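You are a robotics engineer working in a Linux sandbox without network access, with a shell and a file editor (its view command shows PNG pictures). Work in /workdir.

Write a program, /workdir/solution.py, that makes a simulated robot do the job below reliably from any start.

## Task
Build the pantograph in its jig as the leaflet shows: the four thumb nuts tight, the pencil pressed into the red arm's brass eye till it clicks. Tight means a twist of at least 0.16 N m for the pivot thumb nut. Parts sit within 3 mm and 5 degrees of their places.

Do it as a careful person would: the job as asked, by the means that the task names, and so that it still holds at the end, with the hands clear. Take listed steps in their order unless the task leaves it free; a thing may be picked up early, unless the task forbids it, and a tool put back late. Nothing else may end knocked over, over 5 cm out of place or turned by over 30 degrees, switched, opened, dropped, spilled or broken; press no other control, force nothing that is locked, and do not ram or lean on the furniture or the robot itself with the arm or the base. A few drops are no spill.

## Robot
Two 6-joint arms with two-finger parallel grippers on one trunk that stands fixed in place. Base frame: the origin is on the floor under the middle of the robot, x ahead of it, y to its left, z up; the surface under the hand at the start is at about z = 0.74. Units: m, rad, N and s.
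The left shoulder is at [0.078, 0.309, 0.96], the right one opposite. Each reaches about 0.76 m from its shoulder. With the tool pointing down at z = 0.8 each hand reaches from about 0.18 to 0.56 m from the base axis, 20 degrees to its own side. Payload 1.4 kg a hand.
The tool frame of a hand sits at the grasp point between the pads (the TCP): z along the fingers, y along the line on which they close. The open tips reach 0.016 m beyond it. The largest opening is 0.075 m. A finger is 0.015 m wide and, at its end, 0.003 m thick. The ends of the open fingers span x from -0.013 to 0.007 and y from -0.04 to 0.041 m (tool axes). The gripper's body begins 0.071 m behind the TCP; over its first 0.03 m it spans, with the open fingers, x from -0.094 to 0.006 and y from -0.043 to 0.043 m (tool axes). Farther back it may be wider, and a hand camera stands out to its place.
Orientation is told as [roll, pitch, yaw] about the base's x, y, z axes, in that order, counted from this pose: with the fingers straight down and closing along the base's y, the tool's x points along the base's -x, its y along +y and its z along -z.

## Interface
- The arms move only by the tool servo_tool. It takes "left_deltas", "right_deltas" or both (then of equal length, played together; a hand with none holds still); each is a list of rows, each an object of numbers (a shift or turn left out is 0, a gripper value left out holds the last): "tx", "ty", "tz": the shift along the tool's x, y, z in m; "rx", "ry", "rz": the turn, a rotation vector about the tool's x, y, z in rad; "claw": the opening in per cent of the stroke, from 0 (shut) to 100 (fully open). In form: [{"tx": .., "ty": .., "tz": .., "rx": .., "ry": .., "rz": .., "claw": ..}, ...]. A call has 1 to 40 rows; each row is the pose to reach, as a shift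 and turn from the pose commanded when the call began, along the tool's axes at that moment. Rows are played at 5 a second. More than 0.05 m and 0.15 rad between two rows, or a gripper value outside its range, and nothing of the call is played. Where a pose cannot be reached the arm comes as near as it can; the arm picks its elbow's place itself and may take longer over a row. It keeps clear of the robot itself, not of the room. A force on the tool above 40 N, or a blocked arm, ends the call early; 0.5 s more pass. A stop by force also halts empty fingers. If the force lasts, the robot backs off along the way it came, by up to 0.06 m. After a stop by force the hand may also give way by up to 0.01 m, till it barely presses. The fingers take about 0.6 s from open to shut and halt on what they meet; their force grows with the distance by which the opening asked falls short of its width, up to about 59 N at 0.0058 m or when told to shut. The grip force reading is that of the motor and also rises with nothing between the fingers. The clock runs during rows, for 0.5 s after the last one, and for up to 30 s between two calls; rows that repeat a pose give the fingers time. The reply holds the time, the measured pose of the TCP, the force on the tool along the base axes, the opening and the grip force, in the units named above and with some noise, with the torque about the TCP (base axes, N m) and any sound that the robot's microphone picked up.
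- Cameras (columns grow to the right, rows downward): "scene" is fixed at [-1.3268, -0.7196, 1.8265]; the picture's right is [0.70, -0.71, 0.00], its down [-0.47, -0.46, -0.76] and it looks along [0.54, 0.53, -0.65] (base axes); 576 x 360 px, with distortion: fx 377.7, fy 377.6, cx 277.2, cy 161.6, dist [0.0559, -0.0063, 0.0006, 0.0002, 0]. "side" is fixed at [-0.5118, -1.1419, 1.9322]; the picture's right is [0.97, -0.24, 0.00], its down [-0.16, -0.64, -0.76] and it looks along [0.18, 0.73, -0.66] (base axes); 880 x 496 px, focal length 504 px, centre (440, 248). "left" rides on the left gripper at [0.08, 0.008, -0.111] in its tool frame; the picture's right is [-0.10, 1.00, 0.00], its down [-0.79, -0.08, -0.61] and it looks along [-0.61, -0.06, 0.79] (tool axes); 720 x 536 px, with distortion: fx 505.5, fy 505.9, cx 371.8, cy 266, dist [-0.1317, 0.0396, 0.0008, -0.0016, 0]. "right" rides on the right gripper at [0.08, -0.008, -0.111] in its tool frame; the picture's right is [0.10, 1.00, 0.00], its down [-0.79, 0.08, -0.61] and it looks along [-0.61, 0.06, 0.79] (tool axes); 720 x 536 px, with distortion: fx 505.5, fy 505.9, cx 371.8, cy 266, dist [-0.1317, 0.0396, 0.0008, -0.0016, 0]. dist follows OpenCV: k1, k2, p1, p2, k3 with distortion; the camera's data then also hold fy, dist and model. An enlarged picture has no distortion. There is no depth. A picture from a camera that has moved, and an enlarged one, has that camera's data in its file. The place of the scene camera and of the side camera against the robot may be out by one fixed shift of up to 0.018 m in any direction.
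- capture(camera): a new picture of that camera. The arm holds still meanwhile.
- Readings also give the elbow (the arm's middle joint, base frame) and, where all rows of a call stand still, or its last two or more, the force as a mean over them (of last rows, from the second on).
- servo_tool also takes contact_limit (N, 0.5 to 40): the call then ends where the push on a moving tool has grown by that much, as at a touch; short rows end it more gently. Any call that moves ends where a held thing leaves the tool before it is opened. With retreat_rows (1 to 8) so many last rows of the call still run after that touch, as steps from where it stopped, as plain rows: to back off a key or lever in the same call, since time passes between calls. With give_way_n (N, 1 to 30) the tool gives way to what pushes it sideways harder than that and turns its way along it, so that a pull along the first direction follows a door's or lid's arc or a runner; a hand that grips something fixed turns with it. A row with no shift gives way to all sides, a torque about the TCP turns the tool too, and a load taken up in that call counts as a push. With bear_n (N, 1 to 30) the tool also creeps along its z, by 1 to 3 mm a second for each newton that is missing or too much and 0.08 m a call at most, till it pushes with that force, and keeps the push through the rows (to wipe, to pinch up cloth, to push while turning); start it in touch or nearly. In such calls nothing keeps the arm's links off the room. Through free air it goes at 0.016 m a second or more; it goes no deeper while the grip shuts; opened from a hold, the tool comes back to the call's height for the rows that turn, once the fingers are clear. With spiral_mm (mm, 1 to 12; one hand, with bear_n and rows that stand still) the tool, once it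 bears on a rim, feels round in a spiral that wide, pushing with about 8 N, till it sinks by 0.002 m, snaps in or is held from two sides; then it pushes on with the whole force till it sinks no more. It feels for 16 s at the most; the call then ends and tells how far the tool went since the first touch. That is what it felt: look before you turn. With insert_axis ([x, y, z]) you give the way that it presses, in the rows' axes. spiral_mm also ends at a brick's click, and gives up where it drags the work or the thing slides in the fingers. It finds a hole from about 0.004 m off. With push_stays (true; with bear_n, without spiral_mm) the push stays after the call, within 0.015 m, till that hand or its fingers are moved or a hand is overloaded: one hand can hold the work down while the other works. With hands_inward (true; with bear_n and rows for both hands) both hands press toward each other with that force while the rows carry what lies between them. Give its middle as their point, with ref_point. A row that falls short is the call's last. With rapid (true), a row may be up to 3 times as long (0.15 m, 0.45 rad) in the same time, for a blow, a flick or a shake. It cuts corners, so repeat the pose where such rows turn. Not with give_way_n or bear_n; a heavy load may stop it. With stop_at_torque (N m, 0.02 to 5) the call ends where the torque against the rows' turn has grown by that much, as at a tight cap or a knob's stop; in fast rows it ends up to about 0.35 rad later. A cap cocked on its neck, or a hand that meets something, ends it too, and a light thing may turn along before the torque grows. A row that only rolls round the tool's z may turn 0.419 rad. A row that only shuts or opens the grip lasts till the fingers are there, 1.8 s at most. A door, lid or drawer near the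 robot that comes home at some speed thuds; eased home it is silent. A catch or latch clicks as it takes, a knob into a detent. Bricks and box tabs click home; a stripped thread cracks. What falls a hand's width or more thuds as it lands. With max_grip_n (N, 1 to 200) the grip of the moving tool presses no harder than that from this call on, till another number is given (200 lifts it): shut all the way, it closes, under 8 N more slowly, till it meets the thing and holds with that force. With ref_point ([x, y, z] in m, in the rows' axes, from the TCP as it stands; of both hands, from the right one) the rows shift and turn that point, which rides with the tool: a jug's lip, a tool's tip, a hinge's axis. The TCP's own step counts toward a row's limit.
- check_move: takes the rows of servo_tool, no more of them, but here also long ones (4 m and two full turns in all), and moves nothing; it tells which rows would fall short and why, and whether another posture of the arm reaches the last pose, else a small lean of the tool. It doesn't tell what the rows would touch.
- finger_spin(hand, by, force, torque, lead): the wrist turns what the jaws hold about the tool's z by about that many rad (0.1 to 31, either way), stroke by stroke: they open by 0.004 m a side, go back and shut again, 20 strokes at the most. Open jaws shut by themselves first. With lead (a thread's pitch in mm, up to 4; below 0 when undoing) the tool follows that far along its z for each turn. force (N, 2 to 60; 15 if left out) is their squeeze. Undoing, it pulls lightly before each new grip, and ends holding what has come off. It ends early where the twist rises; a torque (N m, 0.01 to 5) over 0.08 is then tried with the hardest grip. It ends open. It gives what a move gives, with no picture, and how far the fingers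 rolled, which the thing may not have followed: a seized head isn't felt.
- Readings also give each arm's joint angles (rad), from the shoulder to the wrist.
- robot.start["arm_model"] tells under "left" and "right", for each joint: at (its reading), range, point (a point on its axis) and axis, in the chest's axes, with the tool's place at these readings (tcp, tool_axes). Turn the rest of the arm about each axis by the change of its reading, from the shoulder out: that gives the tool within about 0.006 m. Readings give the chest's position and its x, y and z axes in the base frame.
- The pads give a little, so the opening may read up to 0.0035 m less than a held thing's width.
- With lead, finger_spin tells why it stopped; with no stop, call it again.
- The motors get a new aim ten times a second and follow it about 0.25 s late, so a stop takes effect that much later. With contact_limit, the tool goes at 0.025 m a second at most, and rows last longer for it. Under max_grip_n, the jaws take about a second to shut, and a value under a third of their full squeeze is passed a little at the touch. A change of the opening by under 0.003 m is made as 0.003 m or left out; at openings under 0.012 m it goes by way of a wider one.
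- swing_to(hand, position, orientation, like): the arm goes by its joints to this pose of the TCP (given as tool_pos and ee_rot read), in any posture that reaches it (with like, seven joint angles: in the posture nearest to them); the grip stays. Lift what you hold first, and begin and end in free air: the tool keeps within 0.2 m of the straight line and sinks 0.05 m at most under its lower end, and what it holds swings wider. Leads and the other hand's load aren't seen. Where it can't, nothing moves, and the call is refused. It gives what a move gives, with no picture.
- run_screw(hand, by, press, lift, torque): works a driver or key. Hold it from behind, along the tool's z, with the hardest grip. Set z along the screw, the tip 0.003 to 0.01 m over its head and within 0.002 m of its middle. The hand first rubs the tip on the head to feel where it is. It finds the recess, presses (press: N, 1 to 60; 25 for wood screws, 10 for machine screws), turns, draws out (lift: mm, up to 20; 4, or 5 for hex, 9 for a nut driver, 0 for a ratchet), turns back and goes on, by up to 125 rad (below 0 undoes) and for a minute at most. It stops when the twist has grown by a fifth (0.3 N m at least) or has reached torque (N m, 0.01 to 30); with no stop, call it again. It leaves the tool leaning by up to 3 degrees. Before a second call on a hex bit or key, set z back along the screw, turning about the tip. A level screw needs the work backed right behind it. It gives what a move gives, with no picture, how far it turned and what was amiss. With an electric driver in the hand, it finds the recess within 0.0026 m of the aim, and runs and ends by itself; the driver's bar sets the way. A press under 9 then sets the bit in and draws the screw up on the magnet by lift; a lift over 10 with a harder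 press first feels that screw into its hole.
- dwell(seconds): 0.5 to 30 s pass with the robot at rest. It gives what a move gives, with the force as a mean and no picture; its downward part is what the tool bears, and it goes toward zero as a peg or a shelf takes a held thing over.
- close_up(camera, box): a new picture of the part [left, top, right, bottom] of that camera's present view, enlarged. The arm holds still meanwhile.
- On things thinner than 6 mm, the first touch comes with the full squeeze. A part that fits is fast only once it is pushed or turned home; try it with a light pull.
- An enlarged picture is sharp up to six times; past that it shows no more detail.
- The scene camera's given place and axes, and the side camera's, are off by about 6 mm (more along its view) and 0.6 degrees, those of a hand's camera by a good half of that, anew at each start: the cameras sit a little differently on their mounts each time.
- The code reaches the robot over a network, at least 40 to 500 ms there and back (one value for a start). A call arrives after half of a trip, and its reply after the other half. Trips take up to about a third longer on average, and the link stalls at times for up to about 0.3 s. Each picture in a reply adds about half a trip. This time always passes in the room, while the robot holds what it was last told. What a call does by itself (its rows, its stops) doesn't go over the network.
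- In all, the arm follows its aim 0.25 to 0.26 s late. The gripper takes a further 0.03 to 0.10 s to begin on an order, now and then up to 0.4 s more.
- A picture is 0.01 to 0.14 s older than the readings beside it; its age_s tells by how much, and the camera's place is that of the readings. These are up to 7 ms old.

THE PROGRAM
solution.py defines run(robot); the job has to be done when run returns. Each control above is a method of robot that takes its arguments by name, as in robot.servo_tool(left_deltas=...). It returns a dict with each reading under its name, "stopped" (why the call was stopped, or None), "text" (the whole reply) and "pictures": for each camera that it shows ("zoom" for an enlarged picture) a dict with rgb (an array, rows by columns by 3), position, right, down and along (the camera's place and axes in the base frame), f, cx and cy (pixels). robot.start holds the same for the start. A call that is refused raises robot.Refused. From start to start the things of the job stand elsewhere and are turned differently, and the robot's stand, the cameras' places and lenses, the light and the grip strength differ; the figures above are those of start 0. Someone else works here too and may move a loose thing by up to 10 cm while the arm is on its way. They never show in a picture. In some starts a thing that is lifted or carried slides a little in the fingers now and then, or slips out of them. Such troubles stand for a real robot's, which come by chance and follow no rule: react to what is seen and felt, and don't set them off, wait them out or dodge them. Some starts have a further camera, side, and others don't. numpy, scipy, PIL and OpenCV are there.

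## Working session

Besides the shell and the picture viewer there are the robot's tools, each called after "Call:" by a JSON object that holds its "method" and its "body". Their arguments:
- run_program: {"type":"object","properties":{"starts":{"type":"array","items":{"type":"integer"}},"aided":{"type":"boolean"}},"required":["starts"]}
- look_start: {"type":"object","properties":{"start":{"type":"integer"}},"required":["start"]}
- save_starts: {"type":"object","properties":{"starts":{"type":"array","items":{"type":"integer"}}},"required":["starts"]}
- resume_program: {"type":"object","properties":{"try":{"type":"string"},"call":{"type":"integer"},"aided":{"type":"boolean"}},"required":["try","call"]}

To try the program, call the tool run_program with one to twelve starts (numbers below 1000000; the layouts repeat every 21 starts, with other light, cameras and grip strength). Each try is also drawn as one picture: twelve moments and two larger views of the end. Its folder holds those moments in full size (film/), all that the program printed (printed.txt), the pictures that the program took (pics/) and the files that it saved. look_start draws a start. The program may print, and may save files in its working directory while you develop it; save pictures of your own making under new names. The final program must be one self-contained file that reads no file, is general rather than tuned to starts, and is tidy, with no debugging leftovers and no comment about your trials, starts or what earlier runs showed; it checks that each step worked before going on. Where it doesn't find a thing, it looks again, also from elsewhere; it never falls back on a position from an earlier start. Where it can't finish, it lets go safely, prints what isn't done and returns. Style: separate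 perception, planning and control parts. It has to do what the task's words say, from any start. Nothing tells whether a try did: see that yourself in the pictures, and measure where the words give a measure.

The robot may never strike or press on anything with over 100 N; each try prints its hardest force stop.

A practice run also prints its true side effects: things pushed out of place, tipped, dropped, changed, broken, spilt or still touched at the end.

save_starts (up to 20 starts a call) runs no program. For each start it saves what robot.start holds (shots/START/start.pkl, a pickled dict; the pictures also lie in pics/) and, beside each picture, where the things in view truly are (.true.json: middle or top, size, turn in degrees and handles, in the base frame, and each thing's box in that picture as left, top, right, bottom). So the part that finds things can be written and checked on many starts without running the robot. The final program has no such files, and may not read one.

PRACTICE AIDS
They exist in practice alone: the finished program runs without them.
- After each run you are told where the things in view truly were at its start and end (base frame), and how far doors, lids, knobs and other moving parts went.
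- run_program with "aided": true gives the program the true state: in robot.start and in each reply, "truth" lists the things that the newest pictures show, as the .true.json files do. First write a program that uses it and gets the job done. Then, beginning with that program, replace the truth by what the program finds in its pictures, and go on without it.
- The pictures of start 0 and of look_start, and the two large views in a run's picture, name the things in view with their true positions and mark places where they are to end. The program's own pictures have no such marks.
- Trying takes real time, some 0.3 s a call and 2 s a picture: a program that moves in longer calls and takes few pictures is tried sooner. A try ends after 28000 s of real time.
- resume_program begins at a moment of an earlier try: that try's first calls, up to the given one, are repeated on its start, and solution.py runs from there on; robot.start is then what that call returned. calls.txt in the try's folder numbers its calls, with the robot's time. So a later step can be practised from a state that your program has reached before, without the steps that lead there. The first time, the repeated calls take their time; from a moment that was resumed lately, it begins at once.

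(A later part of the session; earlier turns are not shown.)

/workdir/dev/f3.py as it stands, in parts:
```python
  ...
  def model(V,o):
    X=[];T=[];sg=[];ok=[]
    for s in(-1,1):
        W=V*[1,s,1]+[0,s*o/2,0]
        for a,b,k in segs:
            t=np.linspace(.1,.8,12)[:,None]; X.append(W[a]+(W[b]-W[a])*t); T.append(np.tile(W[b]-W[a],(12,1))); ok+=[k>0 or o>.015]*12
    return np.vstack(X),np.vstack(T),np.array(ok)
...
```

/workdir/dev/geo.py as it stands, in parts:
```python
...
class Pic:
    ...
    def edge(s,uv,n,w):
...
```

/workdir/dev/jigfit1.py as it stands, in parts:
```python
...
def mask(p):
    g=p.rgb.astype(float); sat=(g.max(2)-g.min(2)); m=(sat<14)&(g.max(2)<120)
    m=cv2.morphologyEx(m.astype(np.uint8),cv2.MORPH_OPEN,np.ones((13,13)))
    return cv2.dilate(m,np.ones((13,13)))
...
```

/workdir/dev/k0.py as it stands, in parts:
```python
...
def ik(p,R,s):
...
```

View /workdir/m1.png

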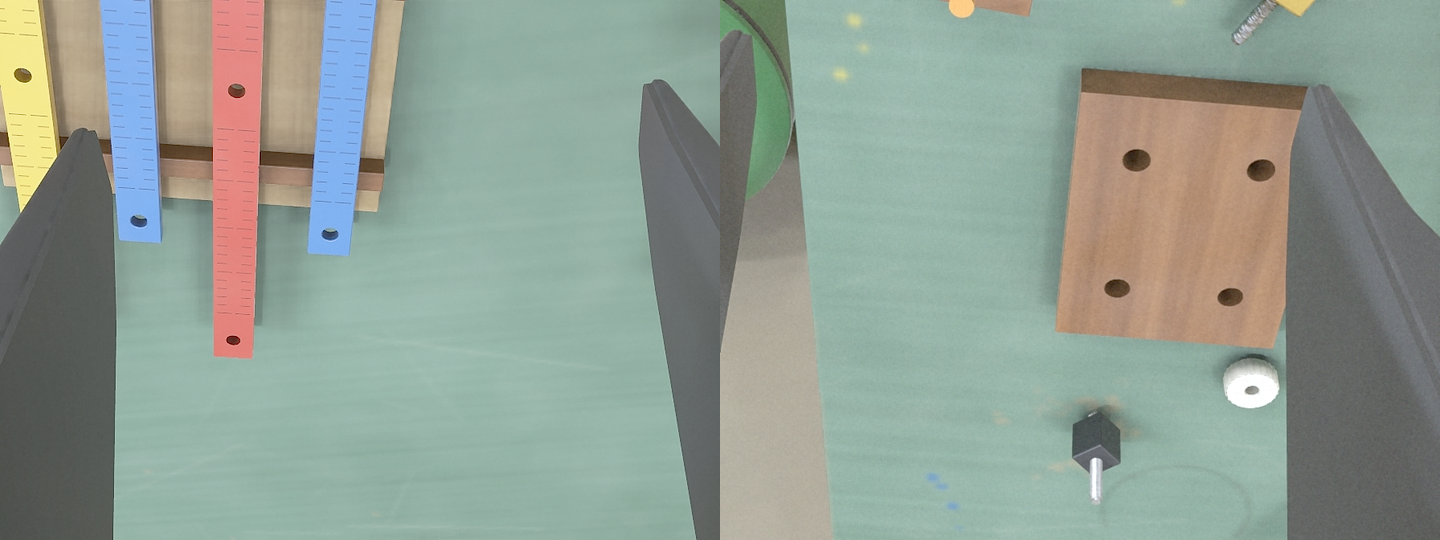

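```bash
mkdir -p /workdir/src; cd /workdir; cat > src/10_geometry.py <<'E'
import itertools
from collections import namedtuple

import cv2
import numpy as np
from scipy.spatial.transform import Rotation

# ----------------------------------------------------------------------------
# Geometry. Poses are 4 x 4 matrices, twists are (shift, turn) in a pose's own axes.
# ----------------------------------------------------------------------------

X, Y, Z = np.eye(3)
DOWN = np.diag([-1.0, 1.0, -1.0])


def unit(v):
    v = np.asarray(v, float)
    return v / (np.linalg.norm(v, axis=-1, keepdims=True) + 1e-12)


def norm(v):
    return float(np.linalg.norm(v))


def wrap(angle, period=2 * np.pi):
    return (angle + period / 2) % period - period / 2


def rot(vector):
    return cv2.Rodrigues(np.asarray(vector, float))[0]


def rotvec(R):
    return Rotation.from_matrix(R).as_rotvec()


def rx(a):
    c, s = np.cos(a), np.sin(a)
    return np.array([[1, 0, 0], [0, c, -s], [0, s, c]])


def ry(a):
    c, s = np.cos(a), np.sin(a)
    return np.array([[c, 0, s], [0, 1, 0], [-s, 0, c]])


def rz(a):
    c, s = np.cos(a), np.sin(a)
    return np.array([[c, -s, 0], [s, c, 0], [0, 0, 1]])


def pose(t=(0, 0, 0), R=None):
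    T = np.eye(4)
    T[:3, 3] = t
    if R is not None:
        T[:3, :3] = R
    return T


def inv(T):
    return pose(-T[:3, :3].T @ T[:3, 3], T[:3, :3].T)


def apply(T, points):
    return np.asarray(points, float) @ T[:3, :3].T + T[:3, 3]


def shifted(T, shift):
    return pose(T[:3, 3] + shift, T[:3, :3])


def turned(T, vector, about):
    """T turned by a rotation vector about a point, both in the outer frame."""
    R = rot(vector)
    return pose(about + R @ (T[:3, 3] - about), R @ T[:3, :3])


def from_twist(twist):
    return pose(twist[:3], rot(twist[3:]))


def to_twist(T):
    return np.r_[T[:3, 3], rotvec(T[:3, :3])]


def adjoint(T):
    """Carries twists from T's own axes to the outer frame."""
    R = T[:3, :3]
    return np.block([[R, np.cross(T[:3, 3], R.T).T], [np.zeros((3, 3)), R]])


def spread(shift, turn):
    """Covariance of a twist from its standard deviations."""
    return np.diag(np.r_[np.ones(3) * shift, np.ones(3) * turn] ** 2)


def heading(v):
    return float(np.arctan2(v[1], v[0]))


def level(angle):
    return np.array([np.cos(angle), np.sin(angle), 0.0])


def angle_between(a, b):
    return float(np.arccos(np.clip(unit(a) @ unit(b), -1, 1)))


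def box_corners(low, high):
    return np.array(list(itertools.product(*zip(low, high))), float)

E
cat > src/30_vision.py <<'E'

# ----------------------------------------------------------------------------
# Perception: pictures and the fitting of edge models to them
# ----------------------------------------------------------------------------

Edges = namedtuple("Edges", "point tangent inward colour")
Fit = namedtuple("Fit", "pose information support count")


class Picture:
    """One picture, with its lens, its camera's pose and the pixels that are hidden."""

    def __init__(self, data):
        self.rgb = data["rgb"]
        self.height, self.width = self.rgb.shape[:2]
        self.f = np.array([data["f"], data.get("fy", data["f"])])
        self.centre = np.array([data["cx"], data["cy"]])
        self.dist = np.array(data.get("dist", np.zeros(5)), float)
        u, _, vt = np.linalg.svd(np.stack([data["right"], data["down"], data["along"]], 1))
        self.pose = pose(data["position"], u @ vt)
        self.smooth = cv2.GaussianBlur(self.rgb.astype(np.float32), (0, 0), 0.8)
        self.hidden = np.zeros((self.height, self.width), np.uint8)

    @property
    def eye(self):
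        return self.pose[:3, 3]

    def project(self, points):
        p = apply(inv(self.pose), points)
        xy = p[..., :2] / np.maximum(p[..., 2:], 1e-3)
        x, y = xy[..., 0], xy[..., 1]
        r2 = np.minimum(x * x + y * y, 1.5)
        k1, k2, p1, p2, k3 = self.dist
        gain = 1 + r2 * (k1 + r2 * (k2 + r2 * k3))
        near = r2 < 1.5
        bent = np.stack([x * gain + near * (2 * p1 * x * y + p2 * (r2 + 2 * x * x)),
                         y * gain + near * (2 * p2 * x * y + p1 * (r2 + 2 * y * y))], -1)
        return self.centre + self.f * bent

    def rays(self, pixels):
        K = np.array([[self.f[0], 0, self.centre[0]], [0, self.f[1], self.centre[1]], [0, 0, 1]])
        xy = cv2.undistortPointsIter(np.array(pixels, float).reshape(-1, 1, 2), K, self.dist,
                                     None, None, (3, 30, 1e-8)).reshape(-1, 2)
        return unit(np.c_[xy, np.ones(len(xy))]) @ self.pose[:3, :3].T

    def on_level(self, pixels, z):
        rays = self.rays(pixels)
        return self.eye + rays * ((z - self.eye[2]) / np.minimum(rays[:, 2], -1e-3))[:, None]

    def scale(self, point):
        """Pixels per metre at a point."""
        return self.f[0] / max(apply(inv(self.pose), point)[2], 0.02)

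    def shows(self, pixels, border=2):
        u, v = np.round(np.clip(pixels, -9, 9999)).astype(int).T
        inside = (u >= border) & (v >= border) & (u < self.width - border) & (v < self.height - border)
        return inside & (self.hidden[np.clip(v, 0, self.height - 1), np.clip(u, 0, self.width - 1)] == 0)

    def colours(self, pixels):
        at = np.asarray(pixels, np.float32).reshape(len(pixels), -1, 2)
        found = cv2.remap(self.smooth, at[..., 0], at[..., 1], cv2.INTER_LINEAR,
                          borderMode=cv2.BORDER_REPLICATE)
        return found.reshape(*np.shape(pixels)[:-1], 3)

    def paint(self, mask, points, grow=0):
        """Fills the convex outline of some points in a mask."""
        outline = cv2.convexHull(np.clip(self.project(points), -4000, 4000).astype(np.float32))
        outline = np.round(outline * 4).astype(np.int32)
        cv2.fillConvexPoly(mask, outline, 1, shift=2)
        if grow >= 1:
            cv2.polylines(mask, [outline], True, 1, int(2 * grow), shift=2)
        return mask

    def without(self, bodies, grow):
        """A copy in which some convex bodies, grown by so many pixels, are hidden too."""
        other = object.__new__(Picture)
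        other.__dict__.update(self.__dict__)
        other.hidden = self.hidden.copy()
        for points in bodies:
            other.paint(other.hidden, points, grow)
        return other


def join(parts):
    return Edges(*(np.concatenate(column) for column in zip(*parts)))


def line_edges(a, b, inward, count, colour=(0, 0, 0), trim=0.1):
    """Samples of a straight edge. colour is how the inside differs from the outside, if known."""
    a, b = np.array(a, float), np.array(b, float)
    along = np.linspace(trim, 1 - trim, count)[:, None]
    return Edges(a + (b - a) * along, *(np.tile(unit(v), (count, 1)) for v in (b - a, inward, colour)))


def outline_edges(corners, count, colour=(0, 0, 0), trim=0.15):
    corners = np.array(corners, float)
    middle = corners.mean(0)
    return join([line_edges(a, b, middle - (a + b) / 2, count, colour, trim)
                 for a, b in zip(corners, np.roll(corners, -1, 0))])


def ring_edges(centre, radius, count, colour=(0, 0, 0), first=0.0, last=2 * np.pi):
    a = first + (np.arange(count) + 0.5) / count * (last - first)
    out = np.c_[np.cos(a), np.sin(a), 0 * a]
    return Edges(centre + radius * out, np.cross(Z, out), -out, np.tile(unit(colour), (count, 1)))


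def square(centre, side):
    return centre + side / 2 * np.array([[-1, -1, 0], [1, -1, 0], [1, 1, 0], [-1, 1, 0]])


def seek_edges(picture, edges, T, reach):
    """Looks across each model edge for the picture's edge, up to reach pixels away."""
    points = apply(T, edges.point)
    at = picture.project(points)
    along = unit(picture.project(points + edges.tangent @ T[:3, :3].T * 1e-4) - at)
    normal = np.c_[-along[:, 1], along[:, 0]]
    inward = picture.project(points + edges.inward @ T[:3, :3].T * 1e-4) - at
    normal *= np.where((normal * inward).sum(1) < 0, -1, 1)[:, None]
    keep = picture.shows(at) & picture.shows(at + 2 * normal) & picture.shows(at - 2 * normal)
    if not keep.any():
        return np.zeros((0, 3)), np.zeros((0, 2)), np.zeros((0, 2)), np.zeros(0)
    at, normal, along, colour = at[keep], normal[keep], along[keep], edges.colour[keep]
    steps = np.arange(-reach - 2, reach + 2.01, 0.5)
    track = at[:, None] + normal[:, None] * steps[:, None]
    values = sum(picture.colours(track + k * along[:, None]) for k in (-1, 0, 1)) / 3
    slope = np.gradient(values, 0.5, axis=1) / np.sqrt(values.mean(2, keepdims=True) + 10)
    strength = np.where(colour.any(1)[:, None], np.einsum("nsc,nc->ns", slope, colour),
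                        np.linalg.norm(slope, axis=2))
    strength *= picture.shows(track.reshape(-1, 2), 0).reshape(strength.shape)
    peak = np.zeros(strength.shape, bool)
    peak[:, 2:-2] = (strength[:, 2:-2] >= strength[:, 1:-3]) & (strength[:, 2:-2] > strength[:, 3:-1])
    merit = np.sqrt(np.maximum(strength, 0)) * peak * np.exp(-0.6 * (steps / reach) ** 2)
    best, rows = merit.argmax(1), np.arange(len(at))
    top = strength[rows, best] * peak[rows, best]
    mass = np.maximum(strength - 0.6 * top[:, None], 0) * (abs(steps - steps[best, None]) <= 1.5)
    offset = (mass * steps).sum(1) / (mass.sum(1) + 1e-9)
    return edges.point[keep], at + normal * offset[:, None], normal, np.clip((top - 0.15) / 0.35, 0, 1)


def fit_edges(pictures, model, T, covariance, reaches, prior=None, noise=0.5):
    """Fits a model's pose to pictures. model maps the eye, in its own frame, to its visible edges."""
    prior = T if prior is None else prior
    stiffness = np.linalg.inv(covariance)
    information, support, count = np.zeros((6, 6)), 0.0, 0
    for reach in reaches:
        found = [seek_edges(p, model(apply(inv(T), p.eye)), T, reach) for p in pictures]
        count = sum(len(f[0]) for f in found)
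        if count < 6:
            return Fit(T, np.zeros((6, 6)), 0.0, count)
        for tolerance in (0.6, 0.35, 0.25):
            rows, misses, weights = [], [], []
            for picture, (points, pixels, normal, weight) in zip(pictures, found):
                world = apply(T, points)
                at = picture.project(world)
                slope = np.stack([((picture.project(world + 1e-5 * T[:3, k]) - at) * normal).sum(1)
                                  for k in range(3)], 1) / 1e-5
                rows.append(np.c_[slope, np.cross(points, slope)])
                misses.append(((pixels - at) * normal).sum(1))
                weights.append(weight)
            J, miss, weight = map(np.concatenate, (rows, misses, weights))
            limit = max(reach * tolerance, 0.5)
            trust = weight / (1 + (miss / limit) ** 2) ** 2 / max(noise, reach / 6) ** 2
            information = J.T @ (J * trust[:, None])
            step = np.linalg.solve(information + stiffness,
                                   J.T @ (trust * miss) - stiffness @ to_twist(inv(prior) @ T))
            T = T @ from_twist(step)
        support = float(np.mean((weight > 0.3) & (abs(miss - J @ step) < max(1.0, reach / 3))))
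    return Fit(T, information, support, count)

E
cat > src/20_things.py <<'E'

# ----------------------------------------------------------------------------
# The things of the job. The jig's frame lies on its top, in the tracer post's socket.
# ----------------------------------------------------------------------------

TABLE = 0.74
JIG_THICKNESS = 0.018
PITCH = 0.14
RISE = PITCH * np.sin(np.radians(50))
SEAT = {"tracer": np.array([0, 0, 0.0]), "left": np.array([RISE, 0.09, 0]),
        "right": np.array([RISE, -0.09, 0]), "far": np.array([2 * RISE, 0, 0]),
        "anchor": np.array([0, 0.18, 0]), "pencil": np.array([0, -0.18, 0])}
POST_SEATS = ("far", "left", "right", "tracer")
BOARD = np.array([[RISE - 0.135, -0.215, 0], [RISE + 0.135, -0.215, 0],
                  [RISE + 0.135, 0.215, 0], [RISE - 0.135, 0.215, 0]])
SCREWS = np.array([[-0.01475, 0.09, 0], [-0.01475, -0.09, 0], [RISE + 0.12, 0.2, 0], [RISE + 0.12, -0.2, 0]])
PROP = pose((0.040, -0.146, 0), rz(np.radians(40)))
PROP_BODY = apply(PROP, box_corners((-0.012, -0.015, 0), (0.012, 0.015, 0.02)))

E
cat > src/35_jig.py <<'E'

DARK, WOOD = (-1, -0.8, -0.4), (1, 0.3, 0)


def jig_edges(taken=()):
    parts = [line_edges(a, b, BOARD.mean(0) - (a + b) / 2, int(norm(b - a) / 0.009), WOOD, 0.02)
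             for a, b in zip(BOARD, np.roll(BOARD, -1, 0))]
    parts += [outline_edges(square(SEAT[s], 0.0184), 6, DARK) for s in POST_SEATS if s not in taken]
    parts += [ring_edges(screw, 0.005, 12, DARK) for screw in SCREWS]
    parts.append(ring_edges(SEAT["pencil"], 0.0058, 14, DARK))
    if "anchor" not in taken:
        parts.append(outline_edges(square(SEAT["anchor"], 0.0325), 8, DARK))
    return join(parts)


def dark_spots(picture):
    """Pixels of small dark spots that lie in light wood."""
    red = picture.smooth[..., 0]
    around = cv2.morphologyEx(red, cv2.MORPH_CLOSE, np.ones((45, 45), np.uint8))
    count, labels, stats, centres = cv2.connectedComponentsWithStats((red < 0.76 * around).astype(np.uint8))
    spots = []
    for (_, _, w, h, area), centre in zip(stats[1:], centres[1:]):
        place = picture.on_level(centre, TABLE + JIG_THICKNESS)[0]
        size = area / picture.scale(place) ** 2
        if not 1.5e-5 < size < 1.5e-3 or max(w, h) > 3.5 * min(w, h):
            continue
        a = np.arange(16) * np.pi / 8
        ring = picture.colours(centre + (0.8 * np.array([w, h]) + 3) * np.c_[np.cos(a), np.sin(a)])
        wood = (ring[:, 0] > 1.15 * ring[:, 2]) & (ring[:, 1] > 0.68 * ring[:, 0]) & (ring[:, 0] > ring[:, 1])
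        if wood.mean() > 0.55:
            spots.append(centre)
    return np.array(spots).reshape(-1, 2)


def detect_jig(picture):
    """Finds the jig without a guess: its pose as this picture's camera pose has it, or None."""
    spots = dark_spots(picture)
    if len(spots) < 3:
        return None
    marks = np.vstack([list(SEAT.values()), SCREWS])
    seen = picture.on_level(spots, TABLE + JIG_THICKNESS) @ [1, 1j, 0]
    known = marks @ [1, 1j, 0]
    guesses = {}
    for i, j in itertools.combinations(range(len(seen)), 2):
        for k, m in itertools.permutations(range(len(known)), 2):
            turn = (seen[j] - seen[i]) / (known[m] - known[k])
            if abs(abs(turn) - 1) > 0.22 or abs(np.angle(turn)) > 0.9:
                continue
            gaps = abs(seen[:, None] - (seen[i] + (known - known[k]) * turn))
            pairs = tuple((int(s), n) for n, s in enumerate(gaps.argmin(0)) if gaps[s, n] < 0.018)
            if len(pairs) >= 3:
                origin = seen[i] - known[k] * turn
                guesses[pairs] = pose((origin.real, origin.imag, TABLE + JIG_THICKNESS), rz(np.angle(turn)))
    edges, best = jig_edges(), None
    for pairs in sorted(guesses, key=len, reverse=True)[:10]:
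        T, (s, n) = guesses[pairs], np.array(pairs).T
        for _ in range(4):
            at = picture.project(apply(T, marks[n]))
            J = np.stack([(picture.project(apply(T @ from_twist(d * 1e-5), marks[n])) - at).ravel() / 1e-5
                          for d in np.eye(6)], 1)
            miss = spots[s] - at
            trust = np.repeat(1 / (9 + 0.2 * (miss ** 2).sum(1)), 2)
            stiffness = np.linalg.inv(spread(0.04, 0.06))
            T = T @ from_twist(np.linalg.solve(J.T @ (J * trust[:, None]) + stiffness, J.T @ (trust * miss.ravel())
                                               - stiffness @ to_twist(inv(guesses[pairs]) @ T)))
        fit = fit_edges([picture], lambda eye: edges, T, spread(0.03, 0.08), (12, 8, 5, 3, 2))
        if fit.support > 0.6 and fit.count > 60 and (best is None or fit.support > best.support):
            best = fit
        if best and best.support > 0.85:
            break
    return best

E
cat > dev/cal1.py <<'E'
import sys,pickle,time,glob
exec(''.join(open(f).read() for f in sorted(glob.glob('src/[123]*.py'))))
np.set_printoptions(precision=1,suppress=True,linewidth=170)
def rpy2R(r): return Rotation.from_euler('xyz',r).as_matrix()@DOWN
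def mk(d,r,hand):
    p=Picture(d); T=pose(r[hand+'_tool_pos'],rpy2R(r[hand+'_ee_rot'])); o=r[hand+'_opening']/2
    for s in(-1,1):
        V=np.array([[7,2.3,11],[7,0,11],[7.7,7,-16],[8,23,-55],[-7,0,14],[-61,3,-45],[8,23,-66],[-61,3,-66],[8,3,-66]])*1e-3
        p.paint(p.hidden,apply(T,V*[1,s,1]+[0,s*o,0]),9)
    p.hidden[430:]=1
    return p
if __name__=='__main__':
  for s in range(21):
    d=pickle.load(open(f'shots/{s}/start.pkl','rb'))
    for h in('left','right'):
        p=mk(d['pictures'][h],d,h); f=detect_jig(p)
        if f: print(s,h,f.pose[:3,3]*1000,np.degrees(rotvec(f.pose[:3,:3])),round(f.support,2),f.count)
  L=pickle.load(open('runs/007_start2/log.pkl','rb')); out=[]
  for e in L:
    if e['kind']!='pic': continue
    p=mk(e['pic'],e['r'],e['hand']); t=time.time(); f=detect_jig(p)
    if f: out.append((e['hand'],e['r'],p.pose,f.pose,f.information,f.support,f.count))
    else: out.append((e['hand'],e['r'],p.pose,None,None,0,0))
  pickle.dump(out,open('dev/cal1.pkl','wb')); print([round(o[5],2) for o in out])
E
python3 dev/cal1.py
```

```text
0 right [334.3 -17.7 758.5] [1.6 1.4 0.4] 0.96 229
1 left [334.1  32.4 754.3] [ 0.4  1.4 -0.5] 0.98 115
1 right [327.9  22.7 753.3] [-1.9  2.5  1.4] 0.99 144
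2 left [381.2 132.3 757.4] [ 2.  -0.1 -6.4] 1.0 299
4 left [444.  -14.7 760.7] [ 0.6 -1.2 -0.2] 1.0 97
4 right [436.1 -19.5 754.8] [-0.3 -0.   2.1] 0.97 229
5 left [347.5 -14.  753.5] [ 1.3 -1.2 -0. ] 0.92 103
5 right [310.1 -23.6 757.3] [-0.7  2.4  4.9] 0.99 155
6 right [407.5  24.3 742. ] [-1.9  3.7  5.9] 0.99 153
7 left [343.3 -34.2 765.8] [-3.2 -0.1  3.5] 0.99 252
7 right [355.5 -26.7 753.6] [-0.3  1.8 -4.4] 1.0 163
8 left [441.7 132.6 750.2] [-0.1  0.9  0.1] 0.99 248
11 right [329.3 -66.5 759.1] [-0.2  2.2  2.6] 0.98 198
12 right [395.2 -13.5 766.1] [ 1.  -1.4  0.3] 0.88 161
13 left [350.7 222.1 763.8] [-2.  -1.9  1.7] 0.99 246
14 left [379.1  72.3 769.9] [-1.5  1.6 -1. ] 1.0 99
15 left [421.6 132.5 746.3] [ 1.9  0.5 -3.1] 1.0 98
16 right [385.2  77.7 749.7] [-1.2 -1.   3.2] 0.92 158
17 left [337.1 322.1 756.7] [-0.2  1.8 -0.8] 0.99 223
18 left [391.1  79.3 755. ] [-0.6  1.2  1.8] 0.98 250
19 right [384.7 -24.2 750.8] [-1.3  1.3 -0.1] 0.96 160
20 right [387.3  16.9 749.7] [-1.4  3.2 -2. ] 0.92 143
[1.0, 1.0, 1.0, 1.0, 1.0, 1.0, 1.0, 0, 1.0, 1.0, 1.0, 1.0, 1.0, 1.0, 0.99, 1.0, 0.98, 0.99, 1.0, 0.99, 0, 1.0, 0, 0, 1.0, 0.98, 0.98, 0, 0.98, 1.0, 0.99, 0.99, 0, 0.98, 0, 0.98, 0.99, 0.99, 1.0, 0, 0.97, 1.0, 0.99, 1.0, 0.99, 0.99, 1.0, 1.0, 0.99, 1.0, 0.99, 0.99, 1.0, 0.99, 0.99, 0.99]
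```

```bash
cd /workdir; cat > dev/cal2.py <<'E'
import sys,pickle,time,glob
exec(''.join(open(f).read() for f in sorted(glob.glob('src/[123]*.py'))))
sys.path.insert(0,'dev'); import k0
from scipy.optimize import least_squares
np.set_printoptions(precision=1,suppress=True,linewidth=170)
out=pickle.load(open('dev/cal1.pkl','rb'))
L=pickle.load(open('runs/007_start2/log.pkl','rb'))
cmd=[];last=None
for e in L:
    if e['kind']=='go': last=e
    else: cmd.append(last)
def chain(q,s,e=np.zeros((6,6))):
    T=pose((.06,-.3*s,.96)); F=[]
    for i,(R,t) in enumerate([(rz(s*q[0]),(.02,0,0)),(ry(q[1]),(0,0,.264)),(ry(q[2]),(-.06,0,.245)),(ry(q[3]),(0,0,.074)),(rx(s*(q[4]-np.pi/2)),(0,0,0)),(rz(s*q[5]),(.044,0,.1663))]):
        T=T@from_twist(e[i])@pose(R=R); F.append(T); T=T@pose(t)
    return T,F
def grav(q,s):
    T,F=chain(q,s); C=[(1.4,1,(0,0,.13)),(1.0,2,(-.05,0,.12)),(.45,3,(0,0,.05)),(.4,4,(0,0,.0)),(.8,5,(.01,0,.07))]
    tau=np.zeros(6); ax=[Z*s,Y,Y,Y,X*s,Z*s]
    for m,k,c in C:
        P=apply(F[k],c)
        for j in range(k+1): tau[j]+=np.cross(P-F[j][:3,3],[0,0,-9.81*m])@(F[j][:3,:3]@ax[j])
    return tau
for hand,s in(('left',-1),('right',1)):
    D=[]
    for o,c in zip(out,cmd):
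        if o[0]!=hand or o[3] is None: continue
        r=o[1]; Tt=pose(r[hand+'_tool_pos'],k0.rpy2R(r[hand+'_ee_rot'])); D.append([Tt,o[2],inv(o[2])@o[3],o[4],np.delete(r[hand+'_joint angles'],2),k0.ik(c['cp'],c['cR'],s)])
    M=np.mean([inv(d[0])@d[1] for d in D],0); u,_,vt=np.linalg.svd(M[:3,:3]); M[:3,:3]=u@vt
    for d in D:
        d[0]=d[1]@inv(M); q=k0.ik(d[0][:3,3],d[0][:3,:3],s); d.append(q); d.append(grav(q,s))
    for use in([0,1],[0,1,2],[0,1,2,3],[0,1,2,4],[0,1,2,3,4],[0,1,2,3,4,5]):
        def res(x,show=False):
            J=pose((.383+x[0],.13+x[1],.758+x[3]),rz(x[2])); P=x[4:].reshape(-1,6)*np.isin(np.arange(10),use+([6,7,8,9] if 5 in use else []))[:,None]; r=[];E=[]
            for Tt,Tc,CJ,I,qr,qc,q,tau in D:
                e=np.zeros((6,6)); e[[0,1,2,3,4]]=P[5:10]*[.2,.2,.2,1,1,1]*.1
                qq=q+P[0]+P[2]*tau*.3+P[3]*np.tanh(tau/.05)*.3+P[4]*np.tanh((qc-qr)/.005)*.3
                cam=chain(qq,s,e)[0]@M@from_twist(P[1]*[.1,.1,.1,.2,.2,.2])
                ct=J@inv(CJ); d=to_twist(inv(ct@inv(M))@cam@inv(M)); E.append(d)
                C=adjoint(inv(ct@inv(M))@J); C=C@np.linalg.inv(I+np.eye(6))@C.T+spread(.0003,.001)
                r.append(np.linalg.solve(np.linalg.cholesky(C),d))
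            if show: return np.array(E)
            return np.r_[np.concatenate(r),x[4:]/.03,x[3]/.001]
        so=least_squares(res,np.zeros(64),loss='soft_l1',x_scale=.01,max_nfev=8); E=res(so.x,True)
        print(hand,use,'cost',round(so.cost,1),'rms',np.sqrt((E**2).mean(0))*1000,'jig',so.x[:4]*1000)
        P=so.x[4:].reshape(-1,6)*1000
        if len(use) in(3,5): print(np.array([P[0],P[1]*[.1,.1,.1,.2,.2,.2],P[2]*.3,P[3]*.3,P[4]*.3]))
    print(np.array([d[-1] for d in D[:4]]))
E
python3 dev/cal2.py
```

```text
left [0, 1] cost 279.7 rms [1.5 1.6 0.4 3.2 3.2 3.6] jig [ 11.   -5.4 -12.8   2.2]
left [0, 1, 2] cost 1254.0 rms [ 1.7  1.9  0.6  3.4  3.2 49.6] jig [ 11.2  -3.1 -13.6   2.9]
[[-12.8  -1.1  -1.7  -0.7 -38.4  32.7]
 [ -0.4   0.   -0.   -0.4  -0.5  -1.8]
 [ -0.    0.8  -0.8   0.1   0.    0. ]
 [  0.    0.    0.    0.    0.    0. ]
 [  0.    0.    0.    0.    0.    0. ]]
left [0, 1, 2, 3] cost 1246.2 rms [ 1.7  1.9  0.6  3.4  3.1 49.3] jig [ 11.3  -3.1 -13.8   3. ]
left [0, 1, 2, 4] cost 2239.1 rms [ 2.   1.5  0.8 14.4 10.  82.3] jig [11.7 -1.6 -6.8  2. ]
left [0, 1, 2, 3, 4] cost 1238.4 rms [ 1.7  1.4  0.5  3.1  2.4 51.3] jig [ 11.4  -3.  -12.9   3.2]
[[-11.9  -1.2  -1.9  -1.3 -38.2  32.3]
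 [ -0.4   0.    0.   -0.4  -0.5  -1.7]
 [  0.    0.8  -0.8   0.1   0.    0. ]
 [ -0.   -0.1  -0.2   0.4   0.3   0.1]
 [ -1.9  -0.5   0.4   0.3  -0.1  -0.6]]
left [0, 1, 2, 3, 4, 5] cost 1215.7 rms [ 1.7  1.5  0.5  3.6  2.6 49.6] jig [ 11.4  -3.  -13.1   3.1]
[[ 0.   6.1  5.8  0.7 -0.   0. ]
 [ 0.   7.2  5.7  0.5  0.  -0. ]
 [ 0.   9.6  5.5  0.2 -0.   0. ]
 [ 0.   7.4  5.3  0.7  0.  -0. ]]
right [0, 1] cost 815.5 rms [ 5.2  3.1  3.   9.  10.8  5. ] jig [ 24.7   1.3 -10.6  17.8]
right [0, 1, 2] cost 644.2 rms [2.9 1.8 4.2 3.1 2.8 4.8] jig [30.   2.  -7.1 25.9]
[[ 19.   -9.  -15.6 -24.8  11.1 -25. ]
 [  0.3  -0.1   0.1  -0.7   0.5  -1. ]
 [ -0.   -0.3  -8.1  -1.1   0.    0. ]
 [  0.    0.    0.    0.    0.    0. ]
 [  0.    0.    0.    0.    0.    0. ]]
right [0, 1, 2, 3] cost 765.1 rms [3.6 2.3 3.6 6.8 8.3 5.2] jig [ 27.2   2.8 -10.   24.7]
right [0, 1, 2, 4] cost 929.5 rms [4.2 3.3 4.1 6.6 7.6 6.7] jig [ 25.8   4.3 -12.8  27. ]
right [0, 1, 2, 3, 4] cost 604.7 rms [3.  1.7 3.6 3.4 3.6 4.2] jig [30.   2.  -7.6 25. ]
[[ 19.5  -8.5 -14.5 -23.6  11.7 -24.4]
 [  0.3  -0.    0.1  -0.7   0.5  -1.1]
 [  0.   -0.4  -7.6  -1.1   0.    0. ]
 [  0.   -0.8  -1.3  -2.1   0.5   0.2]
 [ -0.7   1.4   1.4   0.3  -1.   -0.4]]
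right [0, 1, 2, 3, 4, 5] cost 805.8 rms [3.5 2.4 3.9 7.2 8.7 4.9] jig [ 26.8   3.3 -10.1  25.4]
[[ 0.   8.9  5.6  0.7  0.1 -0. ]
 [ 0.  11.2  6.   0.7 -0.   0. ]
 [ 0.  13.4  5.8  0.4  0.1 -0. ]
 [ 0.   9.3  5.7  0.6  0.1 -0. ]]
```

```bash
cd /workdir; ls -la . src dev; wc -l src/* dev/*.py
```

```text
.:
total 6744
drwxr-xr-x  8 agent agent    4096 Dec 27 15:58 .
drwxr-xr-x 22 root  root     4096 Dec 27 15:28 ..
drwxr-xr-x  2 agent agent    4096 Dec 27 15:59 dev
-rw-r--r--  1 agent agent     561 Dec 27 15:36 dump.py
-rw-r--r--  1 agent agent  964911 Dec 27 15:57 m1.png
-rw-r--r--  1 agent agent 2655475 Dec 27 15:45 m2.png
-rw-r--r--  1 agent agent 3226741 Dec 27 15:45 m3.png
-rw-r--r--  1 agent agent     411 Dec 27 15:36 mont.py
drwxr-xr-x  2 agent agent    4096 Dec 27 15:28 pics
-rw-r--r--  1 agent agent     445 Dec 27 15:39 rot.py
drwxr-xr-x 17 agent agent    4096 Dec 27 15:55 runs
drwxr-xr-x 27 agent agent    4096 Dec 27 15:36 shots
-rw-r--r--  1 agent agent    4543 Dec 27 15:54 solution.py
drwxr-xr-x  2 agent agent    4096 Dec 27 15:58 src
drwxr-xr-x  3 agent agent    4096 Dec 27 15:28 start0

dev:
total 204
drwxr-xr-x 2 agent agent   4096 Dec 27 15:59 .
drwxr-xr-x 8 agent agent   4096 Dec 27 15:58 ..
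-rw-r--r-- 1 agent agent    614 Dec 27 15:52 an1.py
-rw-r--r-- 1 agent agent   2267 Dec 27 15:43 base0.py
-rw-r--r-- 1 agent agent 143633 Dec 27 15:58 cal1.pkl
-rw-r--r-- 1 agent agent   1274 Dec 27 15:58 cal1.py
-rw-r--r-- 1 agent agent   2884 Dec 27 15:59 cal2.py
-rw-r--r-- 1 agent agent    885 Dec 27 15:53 f1.py
-rw-r--r-- 1 agent agent   1201 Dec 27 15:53 f2.py
-rw-r--r-- 1 agent agent   1742 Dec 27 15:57 f3.py
-rw-r--r-- 1 agent agent   1741 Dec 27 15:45 geo.py
-rw-r--r-- 1 agent agent   1180 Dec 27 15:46 jig1.pkl
-rw-r--r-- 1 agent agent    464 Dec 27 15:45 jigfit0.py
-rw-r--r-- 1 agent agent   3817 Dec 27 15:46 jigfit1.py
-rw-r--r-- 1 agent agent   3521 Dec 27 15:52 k0.py
-rw-r--r-- 1 agent agent   1254 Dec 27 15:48 kin0.py

src:
total 32
drwxr-xr-x 2 agent agent 4096 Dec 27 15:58 .
drwxr-xr-x 8 agent agent 4096 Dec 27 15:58 ..
-rw-r--r-- 1 agent agent 2459 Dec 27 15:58 10_geometry.py
-rw-r--r-- 1 agent agent 1000 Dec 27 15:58 20_things.py
-rw-r--r-- 1 agent agent 8526 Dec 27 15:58 30_vision.py
-rw-r--r-- 1 agent agent 3626 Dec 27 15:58 35_jig.py
  111 src/10_geometry.py
   19 src/20_things.py
  170 src/30_vision.py
   72 src/35_jig.py
   11 dev/an1.py
   46 dev/base0.py
   24 dev/cal1.py
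   48 dev/cal2.py
   13 dev/f1.py
   14 dev/f2.py
   32 dev/f3.py
   30 dev/geo.py
   10 dev/jigfit0.py
   63 dev/jigfit1.py
   66 dev/k0.py
   20 dev/kin0.py
  749 total
```

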